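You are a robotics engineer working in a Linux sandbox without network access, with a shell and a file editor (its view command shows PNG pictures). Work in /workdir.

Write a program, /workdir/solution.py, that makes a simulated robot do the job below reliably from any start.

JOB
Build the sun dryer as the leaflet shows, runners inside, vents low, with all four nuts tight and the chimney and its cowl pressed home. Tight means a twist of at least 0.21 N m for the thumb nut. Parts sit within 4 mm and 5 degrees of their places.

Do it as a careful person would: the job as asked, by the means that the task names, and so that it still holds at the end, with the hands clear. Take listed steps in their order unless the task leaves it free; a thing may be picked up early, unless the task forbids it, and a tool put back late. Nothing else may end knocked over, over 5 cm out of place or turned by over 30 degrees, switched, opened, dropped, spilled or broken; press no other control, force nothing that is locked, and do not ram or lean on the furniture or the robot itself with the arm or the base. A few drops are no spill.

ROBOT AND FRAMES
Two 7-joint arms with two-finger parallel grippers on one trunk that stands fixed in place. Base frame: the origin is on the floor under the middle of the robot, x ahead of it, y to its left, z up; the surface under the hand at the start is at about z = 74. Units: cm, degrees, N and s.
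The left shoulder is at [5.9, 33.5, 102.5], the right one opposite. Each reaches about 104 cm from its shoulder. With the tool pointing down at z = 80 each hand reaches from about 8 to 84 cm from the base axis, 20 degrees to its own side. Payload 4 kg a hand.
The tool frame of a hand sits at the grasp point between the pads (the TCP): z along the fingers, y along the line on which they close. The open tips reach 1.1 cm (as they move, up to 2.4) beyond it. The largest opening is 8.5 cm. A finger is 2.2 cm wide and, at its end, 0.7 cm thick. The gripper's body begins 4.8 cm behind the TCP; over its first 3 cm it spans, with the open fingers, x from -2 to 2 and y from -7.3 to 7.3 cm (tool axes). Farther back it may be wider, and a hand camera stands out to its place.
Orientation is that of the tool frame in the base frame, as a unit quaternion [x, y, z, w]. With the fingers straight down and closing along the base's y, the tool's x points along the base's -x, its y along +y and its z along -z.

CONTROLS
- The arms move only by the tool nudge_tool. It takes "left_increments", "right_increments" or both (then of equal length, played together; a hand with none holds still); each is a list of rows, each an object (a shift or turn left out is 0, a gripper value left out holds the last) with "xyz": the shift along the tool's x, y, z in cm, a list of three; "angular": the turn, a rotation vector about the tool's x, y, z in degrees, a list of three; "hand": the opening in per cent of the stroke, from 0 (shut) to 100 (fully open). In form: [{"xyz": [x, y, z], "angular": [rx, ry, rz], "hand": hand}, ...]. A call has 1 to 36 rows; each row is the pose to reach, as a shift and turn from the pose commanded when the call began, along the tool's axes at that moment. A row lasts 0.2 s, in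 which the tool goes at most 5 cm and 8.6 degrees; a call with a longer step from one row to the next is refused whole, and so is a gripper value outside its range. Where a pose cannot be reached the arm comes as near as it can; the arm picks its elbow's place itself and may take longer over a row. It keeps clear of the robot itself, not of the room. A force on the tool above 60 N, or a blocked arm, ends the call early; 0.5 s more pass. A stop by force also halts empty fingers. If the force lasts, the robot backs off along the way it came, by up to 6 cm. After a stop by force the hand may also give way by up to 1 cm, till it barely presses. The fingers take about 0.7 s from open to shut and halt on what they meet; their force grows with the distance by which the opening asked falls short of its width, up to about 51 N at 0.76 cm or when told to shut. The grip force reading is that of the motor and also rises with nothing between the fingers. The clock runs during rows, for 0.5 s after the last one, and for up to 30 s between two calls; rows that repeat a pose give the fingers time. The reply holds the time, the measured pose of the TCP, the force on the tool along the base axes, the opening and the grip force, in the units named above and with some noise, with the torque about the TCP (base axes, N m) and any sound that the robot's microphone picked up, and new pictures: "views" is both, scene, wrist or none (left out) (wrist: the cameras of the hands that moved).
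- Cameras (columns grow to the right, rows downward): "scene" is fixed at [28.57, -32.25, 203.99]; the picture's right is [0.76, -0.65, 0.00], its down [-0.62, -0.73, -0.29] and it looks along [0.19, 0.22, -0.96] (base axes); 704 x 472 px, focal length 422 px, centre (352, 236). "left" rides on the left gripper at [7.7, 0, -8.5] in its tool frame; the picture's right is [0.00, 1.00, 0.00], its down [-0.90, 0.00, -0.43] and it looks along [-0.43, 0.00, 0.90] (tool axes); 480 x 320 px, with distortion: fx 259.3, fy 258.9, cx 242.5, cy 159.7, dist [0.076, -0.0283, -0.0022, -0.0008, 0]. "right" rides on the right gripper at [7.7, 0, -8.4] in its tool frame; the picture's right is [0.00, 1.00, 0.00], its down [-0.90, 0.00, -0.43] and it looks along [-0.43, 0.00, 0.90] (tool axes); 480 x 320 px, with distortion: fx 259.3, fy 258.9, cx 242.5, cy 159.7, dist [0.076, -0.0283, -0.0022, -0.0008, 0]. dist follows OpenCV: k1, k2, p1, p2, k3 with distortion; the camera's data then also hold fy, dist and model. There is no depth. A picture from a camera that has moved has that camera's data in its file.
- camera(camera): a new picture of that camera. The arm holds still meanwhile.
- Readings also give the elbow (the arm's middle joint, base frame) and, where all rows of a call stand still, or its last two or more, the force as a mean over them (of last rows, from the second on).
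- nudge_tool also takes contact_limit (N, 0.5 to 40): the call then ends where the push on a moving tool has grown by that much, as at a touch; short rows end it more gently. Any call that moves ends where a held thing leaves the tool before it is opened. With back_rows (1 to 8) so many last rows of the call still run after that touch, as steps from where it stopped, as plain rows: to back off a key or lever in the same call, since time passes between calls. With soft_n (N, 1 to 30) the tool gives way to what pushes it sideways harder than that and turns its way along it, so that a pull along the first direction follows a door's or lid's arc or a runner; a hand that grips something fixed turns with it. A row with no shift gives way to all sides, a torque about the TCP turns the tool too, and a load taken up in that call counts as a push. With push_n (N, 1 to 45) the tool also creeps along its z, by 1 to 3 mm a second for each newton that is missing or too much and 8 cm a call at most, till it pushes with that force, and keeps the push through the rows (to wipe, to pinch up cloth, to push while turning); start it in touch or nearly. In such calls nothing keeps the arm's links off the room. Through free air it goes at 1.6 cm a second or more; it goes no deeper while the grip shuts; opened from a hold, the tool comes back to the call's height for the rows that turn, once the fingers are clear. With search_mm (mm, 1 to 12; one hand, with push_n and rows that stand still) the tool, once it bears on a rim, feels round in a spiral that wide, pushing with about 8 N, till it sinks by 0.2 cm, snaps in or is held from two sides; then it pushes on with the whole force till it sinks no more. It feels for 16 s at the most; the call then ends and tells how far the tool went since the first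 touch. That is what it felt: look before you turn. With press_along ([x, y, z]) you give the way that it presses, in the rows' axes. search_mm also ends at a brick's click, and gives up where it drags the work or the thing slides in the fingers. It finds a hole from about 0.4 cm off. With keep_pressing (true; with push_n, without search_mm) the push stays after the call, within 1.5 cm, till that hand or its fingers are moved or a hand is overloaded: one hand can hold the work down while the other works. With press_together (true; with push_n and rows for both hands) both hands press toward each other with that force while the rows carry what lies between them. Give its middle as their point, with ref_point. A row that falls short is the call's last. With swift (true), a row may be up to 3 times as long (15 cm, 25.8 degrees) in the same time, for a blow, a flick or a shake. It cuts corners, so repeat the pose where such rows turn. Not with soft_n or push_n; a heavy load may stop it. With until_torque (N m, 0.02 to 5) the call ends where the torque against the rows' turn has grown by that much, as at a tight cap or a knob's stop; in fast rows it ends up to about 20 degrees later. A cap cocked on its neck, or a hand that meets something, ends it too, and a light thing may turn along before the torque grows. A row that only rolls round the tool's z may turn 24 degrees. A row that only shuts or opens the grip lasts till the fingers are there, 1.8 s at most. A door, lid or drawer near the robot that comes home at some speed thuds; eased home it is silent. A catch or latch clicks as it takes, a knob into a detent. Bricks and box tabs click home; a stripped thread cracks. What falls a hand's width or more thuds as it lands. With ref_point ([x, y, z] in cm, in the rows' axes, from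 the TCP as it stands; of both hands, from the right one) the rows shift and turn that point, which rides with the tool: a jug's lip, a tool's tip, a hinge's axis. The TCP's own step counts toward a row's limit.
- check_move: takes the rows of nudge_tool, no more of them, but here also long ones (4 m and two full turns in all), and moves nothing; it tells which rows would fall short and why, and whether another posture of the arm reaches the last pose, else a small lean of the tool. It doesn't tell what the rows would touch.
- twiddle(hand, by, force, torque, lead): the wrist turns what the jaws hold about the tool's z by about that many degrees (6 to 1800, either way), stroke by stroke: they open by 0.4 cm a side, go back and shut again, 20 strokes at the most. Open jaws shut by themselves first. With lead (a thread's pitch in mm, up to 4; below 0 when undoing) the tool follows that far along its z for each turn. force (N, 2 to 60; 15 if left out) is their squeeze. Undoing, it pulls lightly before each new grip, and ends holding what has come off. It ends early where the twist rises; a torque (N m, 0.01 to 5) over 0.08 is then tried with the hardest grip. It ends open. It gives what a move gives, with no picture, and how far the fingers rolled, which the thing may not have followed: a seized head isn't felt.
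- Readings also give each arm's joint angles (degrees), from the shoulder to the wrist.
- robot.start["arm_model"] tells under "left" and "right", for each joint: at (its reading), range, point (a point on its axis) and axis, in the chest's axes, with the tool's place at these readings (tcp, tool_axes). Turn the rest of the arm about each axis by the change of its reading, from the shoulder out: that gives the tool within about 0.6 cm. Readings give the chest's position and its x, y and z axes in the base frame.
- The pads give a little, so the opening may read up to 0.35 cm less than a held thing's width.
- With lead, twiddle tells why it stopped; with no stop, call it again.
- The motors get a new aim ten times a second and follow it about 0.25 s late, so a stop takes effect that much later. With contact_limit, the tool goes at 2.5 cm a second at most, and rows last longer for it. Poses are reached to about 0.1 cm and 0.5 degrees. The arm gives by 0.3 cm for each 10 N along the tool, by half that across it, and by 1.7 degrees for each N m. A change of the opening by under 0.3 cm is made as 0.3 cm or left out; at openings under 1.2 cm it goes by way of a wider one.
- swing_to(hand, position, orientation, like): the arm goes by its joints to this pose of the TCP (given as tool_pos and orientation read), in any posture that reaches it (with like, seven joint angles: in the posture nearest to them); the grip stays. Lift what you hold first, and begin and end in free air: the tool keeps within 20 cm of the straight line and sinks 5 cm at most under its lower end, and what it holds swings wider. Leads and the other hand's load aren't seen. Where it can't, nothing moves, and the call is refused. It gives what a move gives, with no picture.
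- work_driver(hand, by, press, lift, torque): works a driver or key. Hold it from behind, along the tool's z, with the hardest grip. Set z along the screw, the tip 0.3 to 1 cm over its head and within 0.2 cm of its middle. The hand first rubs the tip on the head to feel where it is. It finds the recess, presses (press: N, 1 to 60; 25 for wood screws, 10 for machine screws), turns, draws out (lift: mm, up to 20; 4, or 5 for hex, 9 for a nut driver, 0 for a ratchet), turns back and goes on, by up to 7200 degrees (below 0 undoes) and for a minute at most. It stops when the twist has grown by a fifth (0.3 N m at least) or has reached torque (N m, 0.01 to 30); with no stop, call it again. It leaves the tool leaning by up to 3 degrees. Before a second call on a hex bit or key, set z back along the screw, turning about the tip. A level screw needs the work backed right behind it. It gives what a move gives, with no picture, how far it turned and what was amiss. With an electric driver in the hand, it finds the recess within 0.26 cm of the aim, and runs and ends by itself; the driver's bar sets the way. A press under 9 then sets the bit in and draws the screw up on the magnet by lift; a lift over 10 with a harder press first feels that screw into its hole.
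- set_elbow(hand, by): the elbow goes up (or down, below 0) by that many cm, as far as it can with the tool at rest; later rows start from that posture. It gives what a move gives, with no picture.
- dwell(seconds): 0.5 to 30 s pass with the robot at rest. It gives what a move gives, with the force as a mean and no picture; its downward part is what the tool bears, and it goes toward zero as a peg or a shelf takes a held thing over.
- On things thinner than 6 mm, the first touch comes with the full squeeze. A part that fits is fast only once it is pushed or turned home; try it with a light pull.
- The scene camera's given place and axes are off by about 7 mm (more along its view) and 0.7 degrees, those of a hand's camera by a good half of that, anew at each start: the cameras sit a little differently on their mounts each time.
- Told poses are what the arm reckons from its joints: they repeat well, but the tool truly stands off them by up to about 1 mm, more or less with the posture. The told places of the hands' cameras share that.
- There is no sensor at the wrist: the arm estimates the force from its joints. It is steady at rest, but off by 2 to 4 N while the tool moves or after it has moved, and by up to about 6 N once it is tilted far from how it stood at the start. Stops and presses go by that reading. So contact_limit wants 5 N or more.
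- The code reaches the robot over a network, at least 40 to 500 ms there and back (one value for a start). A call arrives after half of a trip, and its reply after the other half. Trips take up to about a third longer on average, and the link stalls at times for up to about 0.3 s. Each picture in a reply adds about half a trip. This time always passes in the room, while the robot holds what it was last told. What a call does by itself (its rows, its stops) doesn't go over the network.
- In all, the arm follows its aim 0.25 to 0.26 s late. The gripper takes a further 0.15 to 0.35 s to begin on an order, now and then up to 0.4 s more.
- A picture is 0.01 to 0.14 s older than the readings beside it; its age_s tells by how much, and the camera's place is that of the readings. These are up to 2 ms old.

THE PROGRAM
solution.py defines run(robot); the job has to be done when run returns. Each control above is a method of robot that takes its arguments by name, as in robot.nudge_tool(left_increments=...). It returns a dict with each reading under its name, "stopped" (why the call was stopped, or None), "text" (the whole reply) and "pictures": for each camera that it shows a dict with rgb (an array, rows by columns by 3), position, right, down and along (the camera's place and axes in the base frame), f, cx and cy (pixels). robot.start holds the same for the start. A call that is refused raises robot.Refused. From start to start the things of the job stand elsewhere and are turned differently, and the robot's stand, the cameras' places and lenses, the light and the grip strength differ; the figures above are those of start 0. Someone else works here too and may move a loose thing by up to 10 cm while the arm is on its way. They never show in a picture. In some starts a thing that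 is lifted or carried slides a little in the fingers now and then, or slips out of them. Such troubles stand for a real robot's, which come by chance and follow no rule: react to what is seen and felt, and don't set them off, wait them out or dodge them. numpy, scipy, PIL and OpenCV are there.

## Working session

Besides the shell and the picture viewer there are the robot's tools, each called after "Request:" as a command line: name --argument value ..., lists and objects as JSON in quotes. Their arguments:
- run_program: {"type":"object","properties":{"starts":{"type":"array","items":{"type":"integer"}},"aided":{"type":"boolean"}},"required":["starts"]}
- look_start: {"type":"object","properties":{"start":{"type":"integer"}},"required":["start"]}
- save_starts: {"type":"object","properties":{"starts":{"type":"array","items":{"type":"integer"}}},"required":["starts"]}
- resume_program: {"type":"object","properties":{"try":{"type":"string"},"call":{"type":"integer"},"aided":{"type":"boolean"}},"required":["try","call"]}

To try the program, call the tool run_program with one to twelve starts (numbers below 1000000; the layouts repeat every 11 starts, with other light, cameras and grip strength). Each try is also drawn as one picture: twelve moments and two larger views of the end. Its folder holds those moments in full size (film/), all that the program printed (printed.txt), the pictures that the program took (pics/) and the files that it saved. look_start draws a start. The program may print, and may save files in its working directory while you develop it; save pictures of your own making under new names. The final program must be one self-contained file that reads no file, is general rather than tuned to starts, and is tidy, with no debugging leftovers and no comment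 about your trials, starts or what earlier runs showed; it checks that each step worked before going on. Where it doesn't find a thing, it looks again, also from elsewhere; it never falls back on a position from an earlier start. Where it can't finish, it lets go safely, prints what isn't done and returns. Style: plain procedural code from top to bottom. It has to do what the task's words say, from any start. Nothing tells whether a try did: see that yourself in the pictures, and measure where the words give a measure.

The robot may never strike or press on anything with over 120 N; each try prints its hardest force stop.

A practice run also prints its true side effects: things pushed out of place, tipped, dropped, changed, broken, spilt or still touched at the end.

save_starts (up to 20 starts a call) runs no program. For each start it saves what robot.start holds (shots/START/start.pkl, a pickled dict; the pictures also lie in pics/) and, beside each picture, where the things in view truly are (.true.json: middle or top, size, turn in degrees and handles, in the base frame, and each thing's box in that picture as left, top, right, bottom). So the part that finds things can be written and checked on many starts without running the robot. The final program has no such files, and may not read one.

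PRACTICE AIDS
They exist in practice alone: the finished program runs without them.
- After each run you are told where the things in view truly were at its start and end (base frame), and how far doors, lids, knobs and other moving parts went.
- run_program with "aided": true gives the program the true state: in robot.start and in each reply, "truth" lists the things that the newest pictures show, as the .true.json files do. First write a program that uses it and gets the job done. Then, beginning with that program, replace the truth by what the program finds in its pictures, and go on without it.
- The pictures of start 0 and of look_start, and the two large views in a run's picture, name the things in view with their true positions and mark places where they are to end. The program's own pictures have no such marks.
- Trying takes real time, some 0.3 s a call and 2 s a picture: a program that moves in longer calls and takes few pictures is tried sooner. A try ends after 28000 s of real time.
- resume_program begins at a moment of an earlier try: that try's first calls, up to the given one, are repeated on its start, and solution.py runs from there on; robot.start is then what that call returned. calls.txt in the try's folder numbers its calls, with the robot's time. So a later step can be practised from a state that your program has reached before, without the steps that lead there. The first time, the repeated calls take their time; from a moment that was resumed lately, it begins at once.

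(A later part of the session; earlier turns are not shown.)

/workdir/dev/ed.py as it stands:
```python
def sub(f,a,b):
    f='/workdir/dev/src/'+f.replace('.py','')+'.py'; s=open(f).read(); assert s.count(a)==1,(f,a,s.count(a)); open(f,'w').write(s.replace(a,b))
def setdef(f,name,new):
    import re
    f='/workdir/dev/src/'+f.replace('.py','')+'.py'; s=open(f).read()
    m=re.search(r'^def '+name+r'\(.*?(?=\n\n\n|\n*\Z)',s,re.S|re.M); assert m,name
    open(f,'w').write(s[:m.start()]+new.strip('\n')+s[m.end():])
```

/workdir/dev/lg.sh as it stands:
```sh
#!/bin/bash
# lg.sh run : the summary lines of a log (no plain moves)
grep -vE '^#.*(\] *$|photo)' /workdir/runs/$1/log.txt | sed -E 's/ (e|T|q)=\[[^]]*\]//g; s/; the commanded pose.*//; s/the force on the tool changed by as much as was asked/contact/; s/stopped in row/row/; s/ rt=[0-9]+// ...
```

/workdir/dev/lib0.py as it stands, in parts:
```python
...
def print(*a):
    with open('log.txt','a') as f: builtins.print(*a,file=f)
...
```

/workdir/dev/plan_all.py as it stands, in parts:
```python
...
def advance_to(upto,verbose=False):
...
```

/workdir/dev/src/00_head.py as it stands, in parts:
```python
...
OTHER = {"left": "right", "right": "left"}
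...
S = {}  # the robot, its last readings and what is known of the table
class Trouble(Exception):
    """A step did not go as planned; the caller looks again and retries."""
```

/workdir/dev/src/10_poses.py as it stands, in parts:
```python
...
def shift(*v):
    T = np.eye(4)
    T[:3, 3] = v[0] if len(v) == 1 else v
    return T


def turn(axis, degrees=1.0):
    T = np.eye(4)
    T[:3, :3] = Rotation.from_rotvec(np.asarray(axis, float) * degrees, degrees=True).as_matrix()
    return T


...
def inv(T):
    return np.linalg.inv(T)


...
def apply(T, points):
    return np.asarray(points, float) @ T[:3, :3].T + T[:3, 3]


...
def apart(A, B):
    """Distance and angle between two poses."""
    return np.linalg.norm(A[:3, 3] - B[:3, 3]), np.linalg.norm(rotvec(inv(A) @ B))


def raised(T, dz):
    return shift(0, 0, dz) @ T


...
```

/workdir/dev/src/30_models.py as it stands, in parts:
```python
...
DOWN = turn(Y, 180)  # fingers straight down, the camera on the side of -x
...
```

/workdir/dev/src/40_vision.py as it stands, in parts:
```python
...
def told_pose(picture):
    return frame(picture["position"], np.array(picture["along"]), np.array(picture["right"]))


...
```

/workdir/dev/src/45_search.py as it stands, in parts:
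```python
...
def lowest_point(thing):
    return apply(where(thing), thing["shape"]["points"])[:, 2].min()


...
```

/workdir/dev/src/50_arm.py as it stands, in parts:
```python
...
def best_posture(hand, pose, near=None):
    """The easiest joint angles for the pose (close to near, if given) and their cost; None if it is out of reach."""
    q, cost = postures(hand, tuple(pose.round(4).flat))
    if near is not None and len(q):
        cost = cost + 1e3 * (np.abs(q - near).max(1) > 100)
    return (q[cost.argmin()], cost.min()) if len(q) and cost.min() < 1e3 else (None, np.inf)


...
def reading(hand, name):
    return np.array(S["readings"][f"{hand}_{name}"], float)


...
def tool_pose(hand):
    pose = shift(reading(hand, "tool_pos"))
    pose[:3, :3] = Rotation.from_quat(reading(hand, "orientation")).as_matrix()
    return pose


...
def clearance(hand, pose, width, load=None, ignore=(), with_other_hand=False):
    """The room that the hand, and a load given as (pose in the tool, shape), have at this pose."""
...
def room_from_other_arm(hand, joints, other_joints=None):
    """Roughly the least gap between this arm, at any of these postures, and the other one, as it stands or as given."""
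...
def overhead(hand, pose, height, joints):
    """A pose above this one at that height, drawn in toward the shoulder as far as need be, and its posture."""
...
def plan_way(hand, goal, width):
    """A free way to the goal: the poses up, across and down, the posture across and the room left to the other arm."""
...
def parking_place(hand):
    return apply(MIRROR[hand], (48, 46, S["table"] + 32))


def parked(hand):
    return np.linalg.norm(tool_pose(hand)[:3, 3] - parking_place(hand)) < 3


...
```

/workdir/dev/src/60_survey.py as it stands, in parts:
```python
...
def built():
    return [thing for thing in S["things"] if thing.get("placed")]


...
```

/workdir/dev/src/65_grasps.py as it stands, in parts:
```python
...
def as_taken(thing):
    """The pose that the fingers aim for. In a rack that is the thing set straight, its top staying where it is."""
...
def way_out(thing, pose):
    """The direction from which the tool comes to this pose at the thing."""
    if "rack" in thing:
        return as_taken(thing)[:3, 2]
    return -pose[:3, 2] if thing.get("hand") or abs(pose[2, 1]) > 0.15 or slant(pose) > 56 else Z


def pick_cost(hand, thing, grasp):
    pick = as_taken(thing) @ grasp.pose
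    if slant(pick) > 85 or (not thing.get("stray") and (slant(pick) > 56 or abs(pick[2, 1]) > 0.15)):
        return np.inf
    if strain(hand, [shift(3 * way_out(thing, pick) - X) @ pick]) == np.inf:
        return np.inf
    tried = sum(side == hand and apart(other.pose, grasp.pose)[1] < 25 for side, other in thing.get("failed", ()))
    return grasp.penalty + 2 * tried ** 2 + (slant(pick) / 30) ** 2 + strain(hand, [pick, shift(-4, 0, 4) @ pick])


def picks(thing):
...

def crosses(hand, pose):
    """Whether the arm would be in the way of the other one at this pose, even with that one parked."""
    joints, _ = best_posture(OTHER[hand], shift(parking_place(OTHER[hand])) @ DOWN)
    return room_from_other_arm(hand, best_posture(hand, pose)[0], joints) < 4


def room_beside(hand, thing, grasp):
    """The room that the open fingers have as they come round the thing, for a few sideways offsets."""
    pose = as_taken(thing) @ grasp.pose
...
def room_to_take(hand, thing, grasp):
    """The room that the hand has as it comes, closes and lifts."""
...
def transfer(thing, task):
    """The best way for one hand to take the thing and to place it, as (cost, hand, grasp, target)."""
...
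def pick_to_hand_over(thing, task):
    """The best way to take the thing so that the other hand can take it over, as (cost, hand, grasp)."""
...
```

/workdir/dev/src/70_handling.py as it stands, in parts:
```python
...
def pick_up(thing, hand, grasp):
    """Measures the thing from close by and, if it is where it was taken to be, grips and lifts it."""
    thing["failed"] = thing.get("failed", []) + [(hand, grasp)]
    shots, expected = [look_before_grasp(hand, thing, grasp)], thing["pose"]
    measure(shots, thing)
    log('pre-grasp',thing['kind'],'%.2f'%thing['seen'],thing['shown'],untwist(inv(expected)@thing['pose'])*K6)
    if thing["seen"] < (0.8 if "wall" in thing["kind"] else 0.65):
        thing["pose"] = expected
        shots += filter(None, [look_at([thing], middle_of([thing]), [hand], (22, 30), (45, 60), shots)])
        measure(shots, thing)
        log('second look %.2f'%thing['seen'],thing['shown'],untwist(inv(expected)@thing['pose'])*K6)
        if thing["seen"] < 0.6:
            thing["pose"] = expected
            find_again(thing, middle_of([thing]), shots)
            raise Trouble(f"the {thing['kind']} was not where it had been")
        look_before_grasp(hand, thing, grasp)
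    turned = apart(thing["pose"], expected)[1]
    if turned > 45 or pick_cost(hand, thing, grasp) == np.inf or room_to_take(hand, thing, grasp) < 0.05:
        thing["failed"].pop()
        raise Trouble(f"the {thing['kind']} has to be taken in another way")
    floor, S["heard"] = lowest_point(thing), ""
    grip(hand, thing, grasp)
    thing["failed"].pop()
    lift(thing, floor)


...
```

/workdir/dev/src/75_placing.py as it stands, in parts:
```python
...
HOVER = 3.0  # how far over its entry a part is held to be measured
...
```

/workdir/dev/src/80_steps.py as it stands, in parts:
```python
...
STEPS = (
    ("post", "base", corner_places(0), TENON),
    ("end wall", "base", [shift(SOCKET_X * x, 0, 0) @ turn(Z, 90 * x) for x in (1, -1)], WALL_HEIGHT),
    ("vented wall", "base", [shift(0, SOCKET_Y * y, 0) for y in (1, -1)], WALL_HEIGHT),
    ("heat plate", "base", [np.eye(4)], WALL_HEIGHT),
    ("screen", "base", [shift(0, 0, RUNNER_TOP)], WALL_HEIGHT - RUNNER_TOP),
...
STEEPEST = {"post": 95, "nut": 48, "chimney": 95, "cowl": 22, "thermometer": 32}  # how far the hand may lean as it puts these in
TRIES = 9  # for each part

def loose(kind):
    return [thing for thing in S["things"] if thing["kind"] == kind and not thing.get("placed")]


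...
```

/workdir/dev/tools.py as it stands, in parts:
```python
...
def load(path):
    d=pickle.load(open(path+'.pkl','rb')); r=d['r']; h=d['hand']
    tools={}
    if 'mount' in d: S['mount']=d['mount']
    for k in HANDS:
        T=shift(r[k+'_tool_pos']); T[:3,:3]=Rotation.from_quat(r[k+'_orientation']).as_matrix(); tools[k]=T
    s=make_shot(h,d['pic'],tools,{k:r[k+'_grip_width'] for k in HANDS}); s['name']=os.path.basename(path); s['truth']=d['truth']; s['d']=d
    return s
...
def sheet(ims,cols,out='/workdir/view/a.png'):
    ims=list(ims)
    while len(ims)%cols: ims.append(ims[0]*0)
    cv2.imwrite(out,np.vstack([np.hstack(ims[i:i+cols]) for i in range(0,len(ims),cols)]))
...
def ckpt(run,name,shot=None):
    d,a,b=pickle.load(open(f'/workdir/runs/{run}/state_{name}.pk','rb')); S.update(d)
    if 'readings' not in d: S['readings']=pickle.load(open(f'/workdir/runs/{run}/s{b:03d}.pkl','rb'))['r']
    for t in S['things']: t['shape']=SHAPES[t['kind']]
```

```bash
cd /workdir/dev; cat plan_all.py | head -40; cat > t.py <<'EOF'
from plan_all import *
import plan_all as P
for run in ('029_start64','029_start66'):
    ckpt(run,'8')
    r=dict(S['readings']); S['readings']=r
    th=loose('chimney')[0]; print(run,'chimney',th['pose'][:3,3],'left',tool_pose('left')[:3,3],reading('left','joint angles'),'right',tool_pose('right')[:3,3],reading('right','joint angles'))
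    # park right
    pose=shift(parking_place('right'))@DOWN; q,_=best_posture('right',pose)
    r['right_tool_pos']=pose[:3,3]; r['right_orientation']=Rotation.from_matrix(pose[:3,:3]).as_quat(); r['right_joint angles']=q
    kind,hk,places,entry=STEPS[8]; host=[t for t in built() if t['kind']==hk][0]
    targets=[host["pose"] @ raised(place, .2) @ turn(Z, yaw) for place in places for yaw in range(0,360,45)]
    task={"targets": targets, "rise": entry + HOVER, "steepest": STEEPEST.get(kind, 55)}
    way=transfer(th,task) or pick_to_hand_over(th,task); hand,grasp=way[1:3]
    pick = as_taken(th) @ grasp.pose
    behind = shift(3.4 * way_out(th, pick)) @ pick
    hover, q = overhead(hand, behind, behind[2, 3] + 3.6, None)
    print(hand,way[0],hover[:3,3],q,'room',[round(clearance(hand,raised(hover,u),grasp.opening),2) for u in range(0,20,2)])
    print(' overheads',[overhead(hand,hover,z,q)[0] is not None for z in range(88,120,3)])
    pl=plan_way(hand,hover,grasp.opening); print(' plan',pl and (len(pl[0][0]),len(pl[0][1]),len(pl[0][2]),pl[1:]))
EOF
python3 t.py
```

```text
exec(open('/workdir/dev/tools.py').read())
import time
def mktask(kind,host,places,entry):
    proud=PROUD.get(kind,0)
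    return {"targets": [host["pose"] @ raised(place, proud) @ turn(Z, yaw) for place in places for yaw in range(0, 360, REPEATS.get(kind, 45))],"rise": entry + HOVER, "steepest": STEEPEST.get(kind, 55)}
def try_plan(kind,task,parts):
    t0=time.time()
    for plan in (transfer,pick_to_hand_over):
        if ways:=[(way,part) for part in parts if (way:=plan(part,task))]:
            way,thing=min(ways,key=lambda c:c[0][0])
            return thing,way,'%s%s %.1f/%.0f/%.0fs'%('H:' if plan is not transfer else '',way[1][0],way[0],slant(as_taken(thing)@way[2].pose),time.time()-t0)
    return parts[0],None,'NONE %.0fs'%(time.time()-t0)
def advance_to(upto,verbose=False):
    out=[]
    for kind,hk,places,entry in STEPS[:upto]:
        host=next(t for t in built() if t['kind']==hk); out.append(kind[:4]+':')
        while (v:=vacant(kind,host,places)) and loose(kind):
            task=mktask(kind,host,v,entry); parts=loose(kind)[:1 if 'wall' in kind else None]
            thing,way,txt=try_plan(kind,task,parts) if verbose else (parts[0],None,''); out.append(txt)
            thing.update(pose=way[3] if way and len(way)>3 else task['targets'][0],placed=True); thing.pop('rack',None)
    return ' '.join(out)
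if __name__=='__main__':
    for n in map(int,sys.argv[1:]):
        state(n); print(n,advance_to(11,True),flush=True)
029_start64 chimney [ 24.    -29.378  75.831] left [ 47.75  45.99 106.32] [-16.3  17.4   1.3  82.4  -0.1  79.9  37.5] right [ 36.49 -33.12  96.19] [  14.8    5.4   15.9  118.    -0.9   56.8 -112.3]
left 0.472335589879769 [ 27.44  -30.927  84.287] [ 69.679  56.759 -11.763  53.837  17.722  65.861 121.755] room [np.float64(3.42), np.float64(3.46), np.float64(4.08), np.float64(4.9), np.float64(5.24), np.float64(6.88), np.float64(20.04), np.float64(22.04), np.float64(24.04), np.float64(26.04)]
 overheads [True, True, True, True, True, True, True, True, True, True, True]
 plan (0, 25, 6, (array([ 71.686,  49.505, -11.535,  27.755,  15.485,  98.231, 128.269]), np.float64(-2.654447037590174)))
029_start66 chimney [ 41.903 -35.407  75.83 ] left [ 48.38  45.98 106.22] [-10.7  18.3   9.2  81.4  -2.9  80.4   0.4] right [ 59.36 -22.23  96.32] [  27.3   37.5   29.1   72.2  -17.1   75.1 -113.9]
left 4.719062352229219 [ 37.55  -33.921  84.177] [ 67.996  61.032 -11.309  48.253  31.744  61.138 113.292] room [np.float64(2.07), np.float64(2.67), np.float64(2.97), np.float64(3.77), np.float64(4.7), np.float64(6.01), np.float64(19.8), np.float64(21.8), np.float64(23.8), np.float64(25.8)]
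 overheads [True, True, True, True, True, True, True, True, True, True, True]
 plan (0, 29, 12, (array([ 70.144,  53.882, -11.07 ,  22.408,  27.252,  91.12 , 126.796]), np.float64(-1.0085495605014678)))
```

```bash
cd /workdir; grep -h "^#385 " runs/029_start69/log.txt | sed -E 's/ (e|F|T)=\[[^]]*\]//g' | cut -c1-420; grep -h "^#38[4-9] " runs/029_start69/log.txt | sed -E 's/ (e|F|T)=\[[^]]*\]//g' | cut -c1-170;  grep -h "out of reach" runs/02[4-9]*/log.txt | sed -E 's/.*(out of reach.*)/\1/; s/[0-9.]+/N/g' | cut -c1-150 | sort | uniq -c; for r in 65 66 63 62 70; do echo == $r; dev/lg.sh 029_start$r 150 | grep -B4 -A3 "did not go in" | grep -v '^--' | grep -vE "^(PLAN|pre-grasp|placed|STEP|CHECK)" | head -20; done
```

```text
#385 t=1513.5 rt=2438 pick_up/look_before_grasp/travel l nudge n=27  p=[30.15, -26.26, 106.05] w=8.53 q=[64, 56, -28, 16, 24, 110, 106]  left hand out of reach, approached as far as the arm can: row 21 (row 21: the arm would meet the other arm; short by 1.7 cm and 1.0 degrees)
#384 t=1507.9 rt=2434 look_before_grasp/travel/park r nudge n=6  p=[48.06, -45.81, 106.09] w=2.09 q=[-4, 18, 18, 82, -6, 80, -38] 
#385 t=1513.5 rt=2438 pick_up/look_before_grasp/travel l nudge n=27  p=[30.15, -26.26, 106.05] w=8.53 q=[64, 56, -28, 16, 24, 110, 106]  left hand out of reach, approache
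#386 t=1516.9 rt=2440 pick_up/look_before_grasp/travel l nudge n=7  p=[28.56, -27.2, 85.42] w=8.53 q=[61, 57, -22, 53, 19, 72, 56] 
#387 photo left s093
#388 t=1518.4 rt=2442 fetch/pick_up/grip l nudge n=3  p=[28.54, -27.24, 81.85] w=5.51 q=[61, 59, -21, 55, 20, 68, 55] 
#389 t=1520.7 rt=2443 fetch/pick_up/grip l nudge n=8 {'contact_limit': 9} p=[28.53, -27.26, 78.38] w=5.51 q=[61, 62, -20, 57, 20, 64, 55] 
      1 out of reach, approached as far as the arm can: row N (row N: the arm would meet the other arm; short by N cm and N degrees)
== 65
in hand 2 0.95 212.0 [-0.03 -0.03 0.09 0.14 0.08 0.06] host 0.68 all 0.72 [-0.01 0.03 -0. -0.01 -0. -0.1 ]
#172 t=404.8 advance/install/lower r nudge n=10 p=[64.7, -21.27, 97.12] F=[-1.1, -0.2, -0.4] w=0.6 row 10 (right hand): contact
lowered True [ 0. -0.06 10.2 -0.16 -0.24 0.02]
TROUBLE the vented wall did not go in
in hand 2 0.97 228.0 [ 0.15 -0. -0.08 -0.14 -4.01 0.03] host 0.95 all 0.73 [-0.03 -0.03 0.03 -0.01 0. -0.07]
peek 0.97 [-0.07 0.01 0.07 0.02 -0.08 0.02]
lowered False [-0.02 -0.04 -0.05 -0.41 0.1 -0.27]
in hand 2 0.94 394.0 [-0.06 -0.03 0.16 -0.08 -0.24 0.04] host 0.89 all 0.74 [-0.08 -0. 0.02 0. 0.01 0.03]
#232 t=545.2 advance/install/lower r nudge n=9 p=[56.03, -20.84, 89.93] F=[-0.9, 2.1, 2.3] w=1.44 row 9 (right hand): contact
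lowered True [ 0.06 0.13 2.83 0.99 -0.9 0.24]
TROUBLE the screen did not go in
in hand 2 0.97 357.0 [-0.09 0. -0.1 -0.31 2.27 0.05] host 0.92 all 0.82 [-0.01 -0.02 0.01 0.02 0. -0.26]
peek 0.88 [ 0.02 -0.01 0.08 0.03 -0.4 -0. ]
lowered False [-0.01 0.06 -0.03 0.03 -0.02 -0.06]
== 66
in hand 2 0.96 359.0 [ 0. 0.03 -0.02 0.21 0.22 0.02] host 0.94 all 0.85 [-0.03 0.14 -0. -0.03 -0.02 -0.17]
#212 t=452.3 advance/install/lower r nudge n=9 p=[49.17, -9.89, 89.76] F=[2.0, -0.3, 1.3] w=1.41 row 9 (right hand): contact
lowered True [-0.02 0.02 5.9 -0.47 0.73 0.13]
TROUBLE the screen did not go in
in hand 1 0.91 72.0 [ 0.03 0.01 0.17 0.01 0.33 -0.04] host 0.00 all 0.50 [-0. 0.08 0. 0. 0. -0.06]
peek 0.91 [-0.07 0.02 -0.02 0.1 -1.97 -0.05]
lowered True [ 0.02 -0.15 5.36 -1.58 -0.22 0.39]
TROUBLE the screen did not go in
in hand 1 0.88 72.0 [ 0.07 -0.02 -0.03 0.01 0.62 0.03] host 0.00 all 0.44 [-0.01 0.02 -0. -0. -0. 0.09]
peek 0.91 [-0.01 -0.02 -0.02 -0.07 -0.53 -0.03]
lowered False [ 0.08 0.08 -0.01 -0.14 -0.01 0.28]
== 63
in hand 2 0.86 240.0 [ 0.17 0. 0.03 -0.06 0.21 -0. ] host 0.47 all 0.72 [ 0.01 0.03 -0.02 0. -0.01 -0.07]
#204 t=436.4 advance/install/lower l nudge n=32 p=[50.98, -5.93, 90.78] F=[-0.5, 1.2, -5.7] w=0.6 row 15 (left hand): contact
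lowered True [ 0.13 -0.07 11.51 -0.24 12.11 -0.12]
TROUBLE the heat plate did not go in
in hand 2 0.87 235.0 [-0.42 0.01 0.1 0. 9.11 0.01] host 0.93 all 0.86 [ 0.04 -0.01 0.03 -0. -0. -0.02]
lowered False [-0.03 -0.07 -0.05 -0.09 0.15 -0.2 ]
== 62
in hand 2 0.87 199.0 [ 0.1 0.03 0.09 -0.17 -0.88 -0.01] host 0.98 all 0.90 [ 0.07 0.01 -0.02 -0.02 -0.02 -0.15]
#111 t=237.3 advance/install/lower r nudge n=9 p=[50.2, -22.71, 97.36] F=[-0.2, -0.2, -2.2] w=0.61 row 9 (right hand): contact
lowered True [ 0.09 0.05 10.38 0.28 -0.13 0.12]
TROUBLE the end wall did not go in
in hand 2 0.90 218.0 [ 0.09 0.01 -0.1 -0.06 -5.28 -0.02] host 0.87 all 0.90 [ 0.04 -0.05 -0. 0. -0.02 0.1 ]
peek 0.95 [ 0.04 0.03 0.19 -0.01 -0.16 -0.04]
lowered False [-0.13 0.05 0.02 0.04 0.33 0.04]
== 70
in hand 2 0.91 214.0 [-0.16 0.01 0.12 0.04 1.03 0.01] host 0.98 all 0.97 [-0.09 0.04 0. 0.01 -0.01 0.06]
#64 t=180.3 advance/install/lower r nudge n=1 p=[40.83, -27.99, 86.79] F=[-1.0, -2.0, 0.3] w=2.42 row 1 (right hand): contact
lowered False [-0.01 0.01 0.26 0.22 0.08 0. ]
searched [ 0.02 -0.02 0.27 -0.43 0.74 0.48]
TROUBLE the post did not go in
in hand 2 0.91 208.0 [ 0.11 0.01 0.33 -0.02 -0.75 0.01] host 0.92 all 0.91 [ 0.03 0.01 -0.01 -0.01 0.01 -0.08]
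lowered False [ 0.02 -0.01 -0.06 -0.13 -0.03 -0.58]
```

```bash
cd /workdir/dev; cat > t.py <<'EOF'
from plan_all import *
ckpt('029_start64','8')
for park_ in ((48,46,32),(44,54,32),(40,58,32),(36,60,34),(44,60,32),(30,62,34)):
    pose=shift(park_[0],-park_[1],74+park_[2])@DOWN; q,c=best_posture('right',pose)
    out=[]
    for p in ((27.4,-31,106),(37.5,-34,108),(30,-26,106),(50,-28,106),(45,-35,100),(27,-31,84)):
        ql=min((best_posture('left',shift(*p)@turn(Z,y)@DOWN) for y in range(0,360,45)),key=lambda a:a[1])[0]
        out.append(None if ql is None else round(float(room_from_other_arm('left',ql,q)),1))
    print(park_,q.round(),round(c,2),out)
EOF
python3 t.py; grep -n "park" src/*.py | grep -v "^src/50_arm" | cut -c1-140
```

```text
(48, 46, 32) [  -0.   19.   25.   82.   -8.   80. -155.] 1.19 [None, None, 0.4, None, None, 5.0]
(44, 54, 32) [ -11.   19.   25.   83.   -8.   80. -143.] 0.52 [None, None, 4.4, None, None, 5.6]
(40, 58, 32) [ -26.   16.   14.   85.   -4.   79. -140.] 0.28 [None, None, 6.3, None, None, 7.2]
(36, 60, 34) [ -42.   13.   -0.   86.    0.   82. -138.] 0.26 [None, None, 7.7, None, None, 8.7]
(44, 60, 32) [ -28.   22.   11.   77.   -4.   82. -141.] 0.32 [None, None, 5.5, None, None, 5.8]
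(30, 62, 34) [ -69.   10.  -22.   90.    4.   81. -134.] 0.52 [None, None, 8.6, None, None, 9.8]
src/65_grasps.py:121:    """Whether the arm would be in the way of the other one at this pose, even with that one parked."""
src/65_grasps.py:122:    joints, _ = best_posture(OTHER[hand], shift(parking_place(OTHER[hand])) @ DOWN)
src/70_handling.py:147:    if not parked(taker):
src/70_handling.py:148:        park(taker)
src/70_handling.py:174:    park(giver)
src/75_placing.py:132:    if not parked(OTHER[hand]):
src/75_placing.py:133:        park(OTHER[hand])
src/80_steps.py:178:        park(hand)
```

```bash
cd /workdir/dev; cat > t.py <<'EOF'
exec(open('/workdir/dev/tools.py').read())
ims=[]
for n in range(11):
    d=pickle.load(open(f'/workdir/shots/{n}/start.pkl','rb')); p=d['pictures']['scene']; im=np.ascontiguousarray(p['rgb'][:,:,::-1]).astype(np.uint8)
    T=inv(told_pose(p))
    for s in (1,-1):
        for z,c in ((74,(0,255,0)),(106,(0,0,255))):
            q=apply(T,[[38,58*s,z]])[0]; cv2.circle(im,(int(p['f']*q[0]/q[2]+p['cx']),int(p['f']*q[1]/q[2]+p['cy'])),6,c,2)
    ims.append(cv2.resize(im,None,fx=0.68,fy=0.68,interpolation=cv2.INTER_AREA))
sheet(ims,4)
EOF
python3 t.py
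```

```text
(no output)
```

View /workdir/view/a.png

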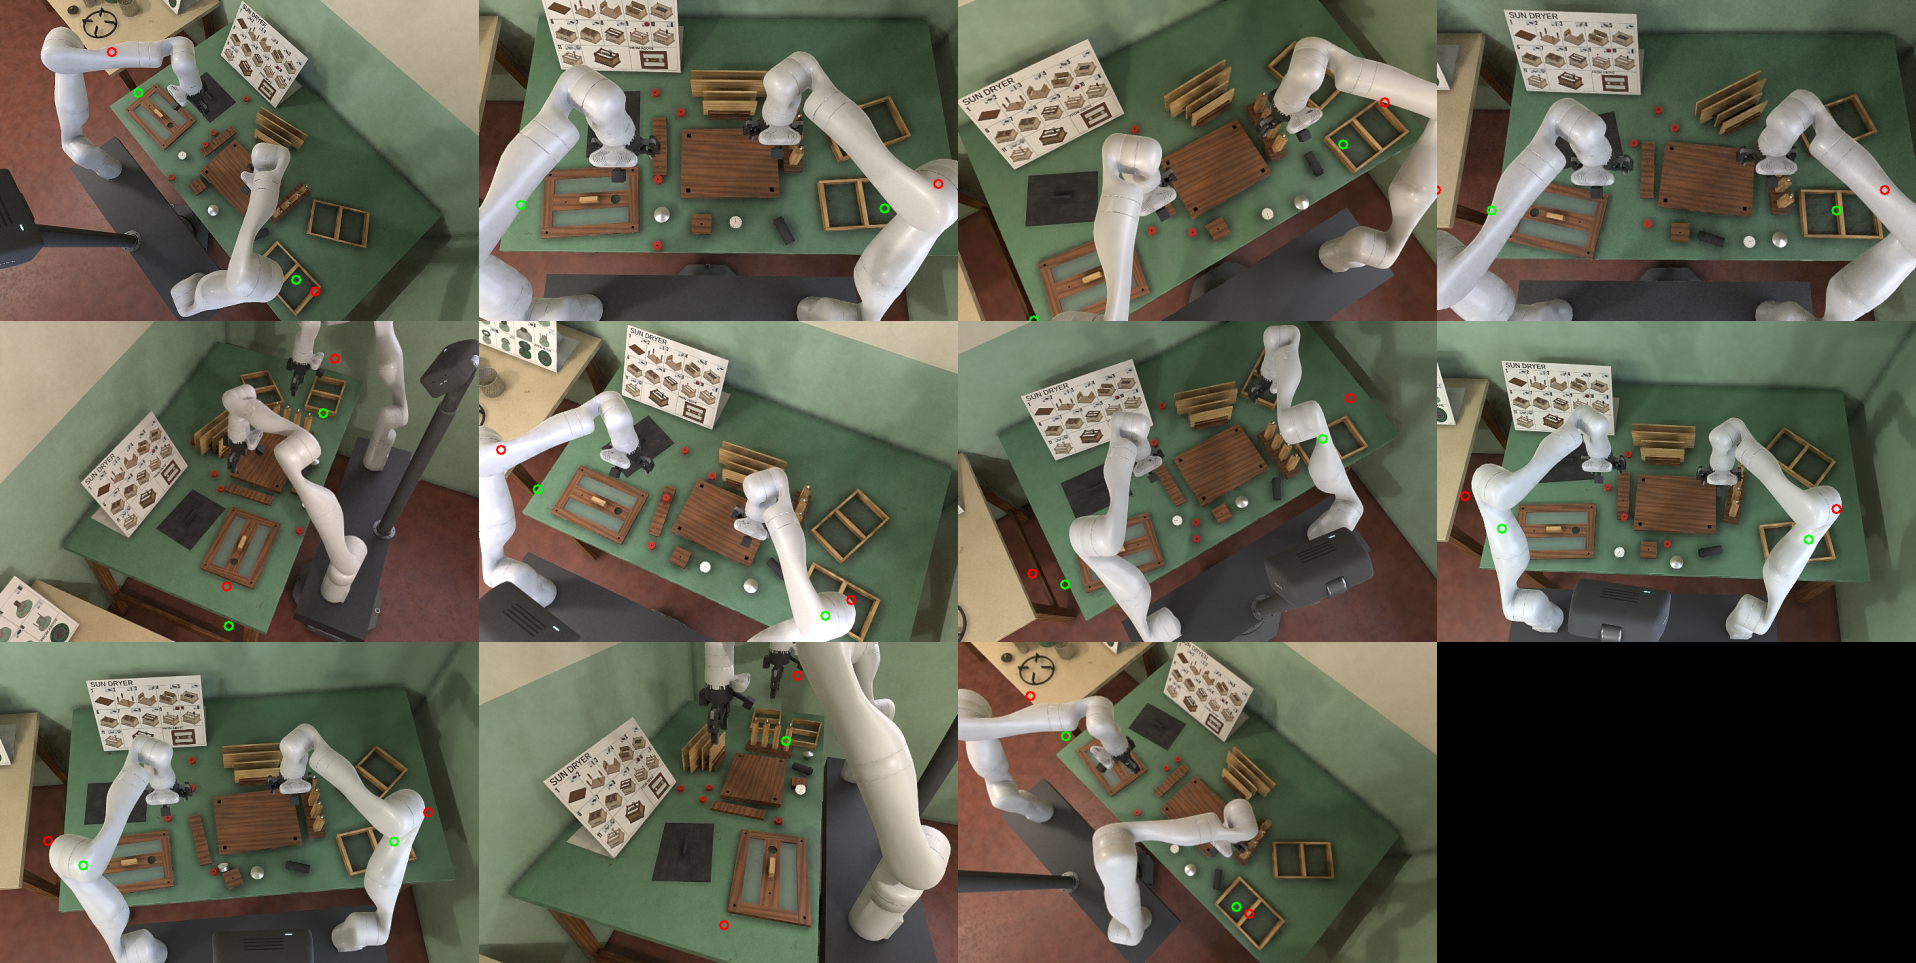

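```bash
cd /workdir/dev; cat > t.py <<'EOF'
from plan_all import *
for n in sys.argv[1:]:
    ckpt(f'029_start{n}','0'); print(int(n)%11,advance_to(11,True),flush=True)
EOF
(timeout 280 python3 t.py 61 62 63 64 65 66 > /tmp/a.txt 2>&1 &  timeout 280 python3 t.py 67 68 69 70 71 > /tmp/b.txt 2>&1; wait); sort -n /tmp/a.txt /tmp/b.txt | sed -E 's#/[0-9]+s##g' > /tmp/old.txt
cat > e1.py <<'EOF'
exec(open('/workdir/dev/ed.py').read())
sub('50_arm','(48, 46, S["table"] + 32)','(38, 58, S["table"] + 33)')
setdef('65_grasps','crosses','''
def crosses(hand, pose):
    """Whether the arm would be in the way of the other one at this pose or above it, even with that one parked."""
    theirs, _ = best_posture(OTHER[hand], shift(parking_place(OTHER[hand])) @ DOWN)
    joints, _ = best_posture(hand, pose)
    _, above = overhead(hand, pose, S["table"] + 32, joints)
    return room_from_other_arm(hand, [joints] + ([] if above is None else [above]), theirs) < 4
''')
sub('65_grasps','''    tried = sum(side == hand and apart(other.pose, grasp.pose)[1] < 25 for side, other in thing.get("failed", ()))
''','''    tried = sum(side == hand and apart(other.pose, grasp.pose)[1] < 25 for side, other in thing.get("failed", ()))
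    if tried > 2:
        return np.inf
''')
sub('80_steps','TRIES = 9 ','TRIES = 12 ')
EOF
python3 e1.py
(timeout 280 python3 t.py 61 62 63 64 65 66 > /tmp/a.txt 2>&1 &  timeout 280 python3 t.py 67 68 69 70 71 > /tmp/b.txt 2>&1; wait); sort -n /tmp/a.txt /tmp/b.txt | sed -E 's#/[0-9]+s##g' > /tmp/new.txt; sed -E 's/ post:.* end :/ end:/; s/heat.*lid:/lid:/' /tmp/new.txt; diff <(tr ' ' '\n' < /tmp/old.txt) <(tr ' ' '\n' < /tmp/new.txt) | grep '^[<>]' | tr '\n' ' '
```

```text
0 end: r 0.4/5 r 0.8/5 vent: l 2.6/21 l 3.2/21 lid: l 0.6/0 nut: r 0.4/0 r 0.6/0 l 0.7/0 l 1.6/15 chim: l 4.8/22 ther: r 0.7/0 cowl: l 0.5/10
1 end: r 0.5/5 r 0.5/5 vent: r 0.8/11 r 2.5/21 lid: l 0.9/0 nut: l 0.4/0 r 0.5/0 l 1.0/0 r 3.9/15 chim: H:l 0.5/8 ther: r 0.8/0 cowl: r 0.0/0
2 end: r 0.4/5 r 0.8/5 vent: r 0.4/5 r 0.6/5 lid: l 1.0/0 nut: l 0.5/0 r 0.5/0 l 1.5/0 l 1.8/15 chim: r 5.1/32 ther: l 0.7/0 cowl: l 1.9/20
3 end: r 0.2/5 r 1.0/5 vent: r 0.4/5 r 0.8/11 lid: r 1.4/10 nut: r 0.5/0 l 0.7/0 r 1.2/0 l 1.7/15 chim: l 5.1/22 ther: l 0.6/0 cowl: l 0.8/10
4 end: r 0.4/5 r 0.5/5 vent: r 0.4/5 r 0.7/11 lid: l 0.8/0 nut: r 0.4/0 l 0.5/0 r 0.6/0 chim: l 5.2/22 ther: r 0.6/0 cowl: l 1.5/10
5 end: r 0.5/5 r 0.7/5 vent: r 1.3/11 H:l 5.2/55 lid: l 0.8/0 nut: r 0.4/0 r 0.5/0 l 1.6/15 NONE 10s chim: r 6.5/2 ther: l 0.8/0 cowl: r 1.1/0
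6 end: r 0.6/5 r 0.6/5 vent: r 0.4/5 r 0.4/5 lid: l 1.3/0 nut: r 0.5/0 r 0.5/0 l 0.8/0 r 5.0/30 chim: l 4.9/32 ther: l 0.7/0 cowl: r 1.0/0
7 end: r 0.5/5 r 0.8/5 vent: r 1.6/11 r 5.1/30 lid: l 1.0/0 nut: l 0.4/0 l 0.5/0 r 1.9/15 r 3.8/15 chim: r 6.2/42 ther: r 0.7/0 cowl: r 0.5/10
8 end: r 0.5/5 r 0.7/5 vent: r 0.6/5 r 1.8/21 lid: l 0.8/0 nut: l 0.4/0 l 0.5/0 l 1.6/15 H:r 1.5/0 chim: l 4.9/22 ther: H:r 0.7/13 cowl: r 0.2/0
9 end: r 0.5/5 r 0.7/5 vent: r 0.3/5 r 1.2/11 lid: r 0.4/0 nut: r 0.4/0 r 0.5/0 r 1.6/0 l 1.7/15 chim: H:l 2.3/12 ther: r 3.2/47 cowl: r 2.4/20
10 end: r 0.5/5 r 1.4/5 vent: NONE 2s NONE 1s lid: r 1.4/10 nut: r 0.4/0 r 0.5/0 r 0.5/0 l 1.8/15 chim: r 5.5/22 ther: l 1.1/0 cowl: r 1.0/10
< 1.6/10 > 1.9/20 < 5.0/32 > 5.1/22 < 0.6/10 > 0.8/10 < 5.0/32 > 5.2/22 < 12s > 10s < 1.9/15 > 1.7/15 < 0.5/8 > 2.3/12 
```

```bash
cd /workdir/dev; cat > e1.py <<'EOF'
exec(open('/workdir/dev/ed.py').read())
sub('70_handling','''    turned = apart(thing["pose"], expected)[1]
    if turned > 45 or pick_cost(hand, thing, grasp) == np.inf or room_to_take(hand, thing, grasp) < 0.05:
        thing["failed"].pop()
        raise Trouble(f"the {thing['kind']} has to be taken in another way")
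    floor, S["heard"] = lowest_point(thing), ""
''','''    turned, attempt = apart(thing["pose"], expected)[1], thing["failed"].pop()
    if turned > 45 or pick_cost(hand, thing, grasp) == np.inf or room_to_take(hand, thing, grasp) < 0.05:
        raise Trouble(f"the {thing['kind']} has to be taken in another way")
    floor, S["heard"] = lowest_point(thing), ""
    thing["failed"].append(attempt)
''')
EOF
python3 e1.py; cd ..; grep -h -E "FOUND AGAIN|LOST|left the (tool|fingers)" runs/029*/log.txt | grep -v press_home | cut -c1-140 | sed -E 's/ (e|F|T|q)=\[[^]]*\]//g'; dev/lg.sh 029_start63 170 | grep -B3 -A8 "has left the" | head -30
```

```text
FOUND AGAIN nut 4 0.71 [62.62 16.73 73.85] tip 0 True
#187 t=400.6 rt=641 fetch/pick_up/lift l nudge n=5  p=[63.41, 47.27, 80.67] T=[
TROUBLE the heat plate has left the fingers
FOUND AGAIN heat plate 2 0.78 [63.47 47.26 73.96] tip 0 False
FOUND AGAIN nut 2 0.91 [ 84.98 -11.12  73.96] tip 0 True
PLAN heat plate transfer left 0.5 slant 0 (0.6, 2.1, 0.75, 0.0)
pre-grasp heat plate 0.93 149.0 [-0.01 -0.01 -0. -0.02 -0.01 -0.06]
#187 t=400.6 fetch/pick_up/lift l nudge n=5 p=[63.41, 47.27, 80.67] F=[-1.5, 2.0, -2.3] w=0.0 row 5 (left hand): the held thing left the tool
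TROUBLE the heat plate has left the fingers
FOUND AGAIN heat plate 2 0.78 [63.47 47.26 73.96] tip 0 False
PLAN heat plate transfer left 0.9 slant 0 (0.6, 2.1, 0.75, 0.0)
pre-grasp heat plate 0.93 153.0 [-0.03 0.01 -0. -0.03 0.01 0. ]
in hand 2 0.86 240.0 [ 0.17 0. 0.03 -0.06 0.21 -0. ] host 0.47 all 0.72 [ 0.01 0.03 -0.02 0. -0.01 -0.07]
#204 t=436.4 advance/install/lower l nudge n=32 p=[50.98, -5.93, 90.78] F=[-0.5, 1.2, -5.7] w=0.6 row 15 (left hand): contact
lowered True [ 0.13 -0.07 11.51 -0.24 12.11 -0.12]
TROUBLE the heat plate did not go in
in hand 2 0.87 235.0 [-0.42 0.01 0.1 0. 9.11 0.01] host 0.93 all 0.86 [ 0.04 -0.01 0.03 -0. -0. -0.02]
```

```bash
cd /workdir; cat dev/m3.py dev/d.py; cat dev/drops.py | head -50
```

```text
# stress: let go of parts on the way (dev only)
DROPS={}
def _layout():
    B=[(49.2,-9.9),(51.4,-8.7),(50,-15),(49.8,-14.2),(50,-15.01),(55,-13.4),(49.3,-15.3),(50.3,-9.4),(51,-6.4),(45.2,-19.5),(55.6,-20.7)]
    C=[(42,-35.4),(32.7,-23.9),(31,-44.4),(30.6,-11.9),(34.8,-10.2),(45.4,-41),(32,-30.1),(31,-19.7),(32.7,-16.6),(24,-29.4),(37.2,-47.2)]
    if 'L' not in S:
        c=next(t for t in S['things'] if t['kind']=='chimney')['pose'][:2,3]
        S['L']=int(np.argmin(np.linalg.norm(np.array(B)-S['base']['pose'][:2,3],axis=1)+np.linalg.norm(np.array(C)-c,axis=1)))
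    return S['L']
_travel=travel
def travel(hand,goal,width=None,make_way=True):
    t=held(hand)
    if t and _tb.extract_stack()[-2].name=='install':
        todo=DROPS.get(_layout(),{})
        if t['kind'] in todo:
            share=todo.pop(t['kind']); plan=plan_way(hand,goal,opening_of(hand))
            if plan and plan[2]>4:
                way=sum(plan[0],[]); follow(hand,way[:max(1,int(len(way)*share))]); log('DEVDROP',t['kind'],where(t)[:3,3])
                set_opening(hand,t['width']+1); command('dwell',seconds=0.5); set_opening(hand,0); raise Trouble('dev drop')
            todo[t['kind']]=share
    return _travel(hand,goal,width,make_way)
DROPS.update({5:{'screen':0.6,'nut':0.6,'cowl':0.5},6:{'lid':0.6,'thermometer':0.5,'nut':0.9},1:{'heat plate':0.7,'chimney':0.8},2:{'end wall':0.7,'cowl':0.9},
3:{'nut':0.3,'thermometer':0.95,'screen':0.2},4:{'heat plate':0.3,'lid':0.15,'cowl':0.2}})
from plan_all import *
rng=np.random.default_rng(int(sys.argv[1]))
LAYS={'post':(0,[turn(Y,90)]),'end wall':(1,[turn(X,90),turn(X,-82)]),'vented wall':(2,[turn(X,90)]),'nut':(7,[turn(Y,90),turn(Y,180)]),'chimney':(8,[turn(Y,92),turn(Y,180),turn(Y,0)]),
 'thermometer':(9,[turn(Y,47),turn(Y,90),turn(Y,180)]),'cowl':(10,[turn(Y,63),turn(Y,90),turn(Y,155)])}
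for kind in sys.argv[2].split(','):
  k,lays=LAYS[kind]
  for lay in lays:
    out=[]
    for rep in range(int(sys.argv[3])):
        n=rng.choice([0,1,2,3,4,5,7,9]); state(n); advance_to(k); _,hk,places,entry=STEPS[k]; host=next(t for t in built() if t['kind']==hk); task=mktask(kind,host,places,entry)
        th=loose(kind)[0]; home=th['pose'][:3,3]; S['things']=without(S['things'],[th]); th.pop('rack',None); th['stray']=True
        for i in range(400):
            p=home+(host['pose'][:3,3]-home)*rng.uniform(0,1.1)+rng.normal(size=3)*(4+i/20)
            th['pose']=shift(p[0],p[1],0)@turn(Z,rng.uniform(0,360))@lay@shift(-th['shape']['bounds'][0,:3])
            fl=floor_under(p); th['pose']=raised(th['pose'],fl-lowest_point(th)+0.02)
            if inside_table(p)>3 and (fl<78 or 'wall' not in kind) and min(gap_between(raised(th['pose'],0.1),th['shape'],o['pose'],o['shape']) for o in S['things'])>0: break
        S['things'].append(th)
        out.append('L%d(%.0f,%.0f,%.0f) '%(n,p[0],p[1],fl-74)+try_plan(kind,task,[th])[2])
    print(kind,round(angle(lay[:3,2],Z)),' | '.join(out),flush=True)
```

```bash
cd /workdir && cat dev/build.sh && wc -l dev/src/* && cat dev/m0.py && cat dev/d.py | head -60
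```

```text
#!/bin/bash
# build.sh [main.py] : sources (+ debug + a dev main); without a main the log lines are stripped
cd /workdir
if [ -n "$1" ]; then cat dev/src/*.py dev/debug.py "$@" > solution.py; else cat dev/src/*.py | grep -vE '^\s*log\(' > solution.py; fi
python3 -c "compile(open('/workdir/solution.py').read(),'s','exec')"
    26 dev/src/00_head.py
    65 dev/src/10_poses.py
   118 dev/src/20_shapes.py
   140 dev/src/30_models.py
   190 dev/src/40_vision.py
   204 dev/src/45_search.py
   105 dev/src/47_strays.py
   336 dev/src/50_arm.py
   212 dev/src/60_survey.py
   256 dev/src/65_grasps.py
   187 dev/src/70_handling.py
   195 dev/src/75_placing.py
    55 dev/src/77_sliding.py
   198 dev/src/80_steps.py
  2287 total
def spin_nut(hand,nut,degrees):
    nut['turned']=2000; return 'skipped'
def bears_twist(hand): return True
DROPS.update({5:{'screen':0.6,'nut':0.6,'cowl':0.5},6:{'lid':0.6,'thermometer':0.5,'nut':0.9},1:{'heat plate':0.7,'chimney':0.8},2:{'end wall':0.7,'cowl':0.9},
3:{'nut':0.3,'thermometer':0.95,'screen':0.2},4:{'heat plate':0.3,'lid':0.15,'cowl':0.2}})
```

```bash
cd /workdir && cat dev/lg.sh dev/sum.sh; ls
```

```text
#!/bin/bash
# lg.sh run : the summary lines of a log (no plain moves)
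grep -vE '^#.*(\] *$|photo)' /workdir/runs/$1/log.txt | sed -E 's/ (e|T|q)=\[[^]]*\]//g; s/; the commanded pose.*//; s/the force on the tool changed by as much as was asked/contact/; s/stopped in row/row/; s/ rt=[0-9]+//; s/\{[^}]*\}//; s/  +/ /g' | cut -c1-${2:-170}
#!/bin/bash
# sum.sh run... : troubles, relays, searches and the end of each run
for r in "$@"; do echo "== $r $(grep -E '^#[0-9]+ t=' /workdir/runs/$r/log.txt | tail -1 | cut -d' ' -f1-3)"; dev/lg.sh $r | grep -E 'TROUBLE|RELAY|searched|second look|STEP DONE|SURVEY|REFUSED|left the tool|dryer seen|thud|crack' | sed -E 's/STEP DONE (.*)/<\1>/; s/searched.*/s/' | tr '\n' ';' | cut -c1-1500; echo; tail -4 /workdir/runs/$r/printed.txt | grep -E 'built|Error|File' | cut -c1-250; done
dev
pics
runs
shots
solution.py
start0
view
```

```bash
cd /workdir && dev/build.sh dev/m0.py
```

```text
(no output)
```

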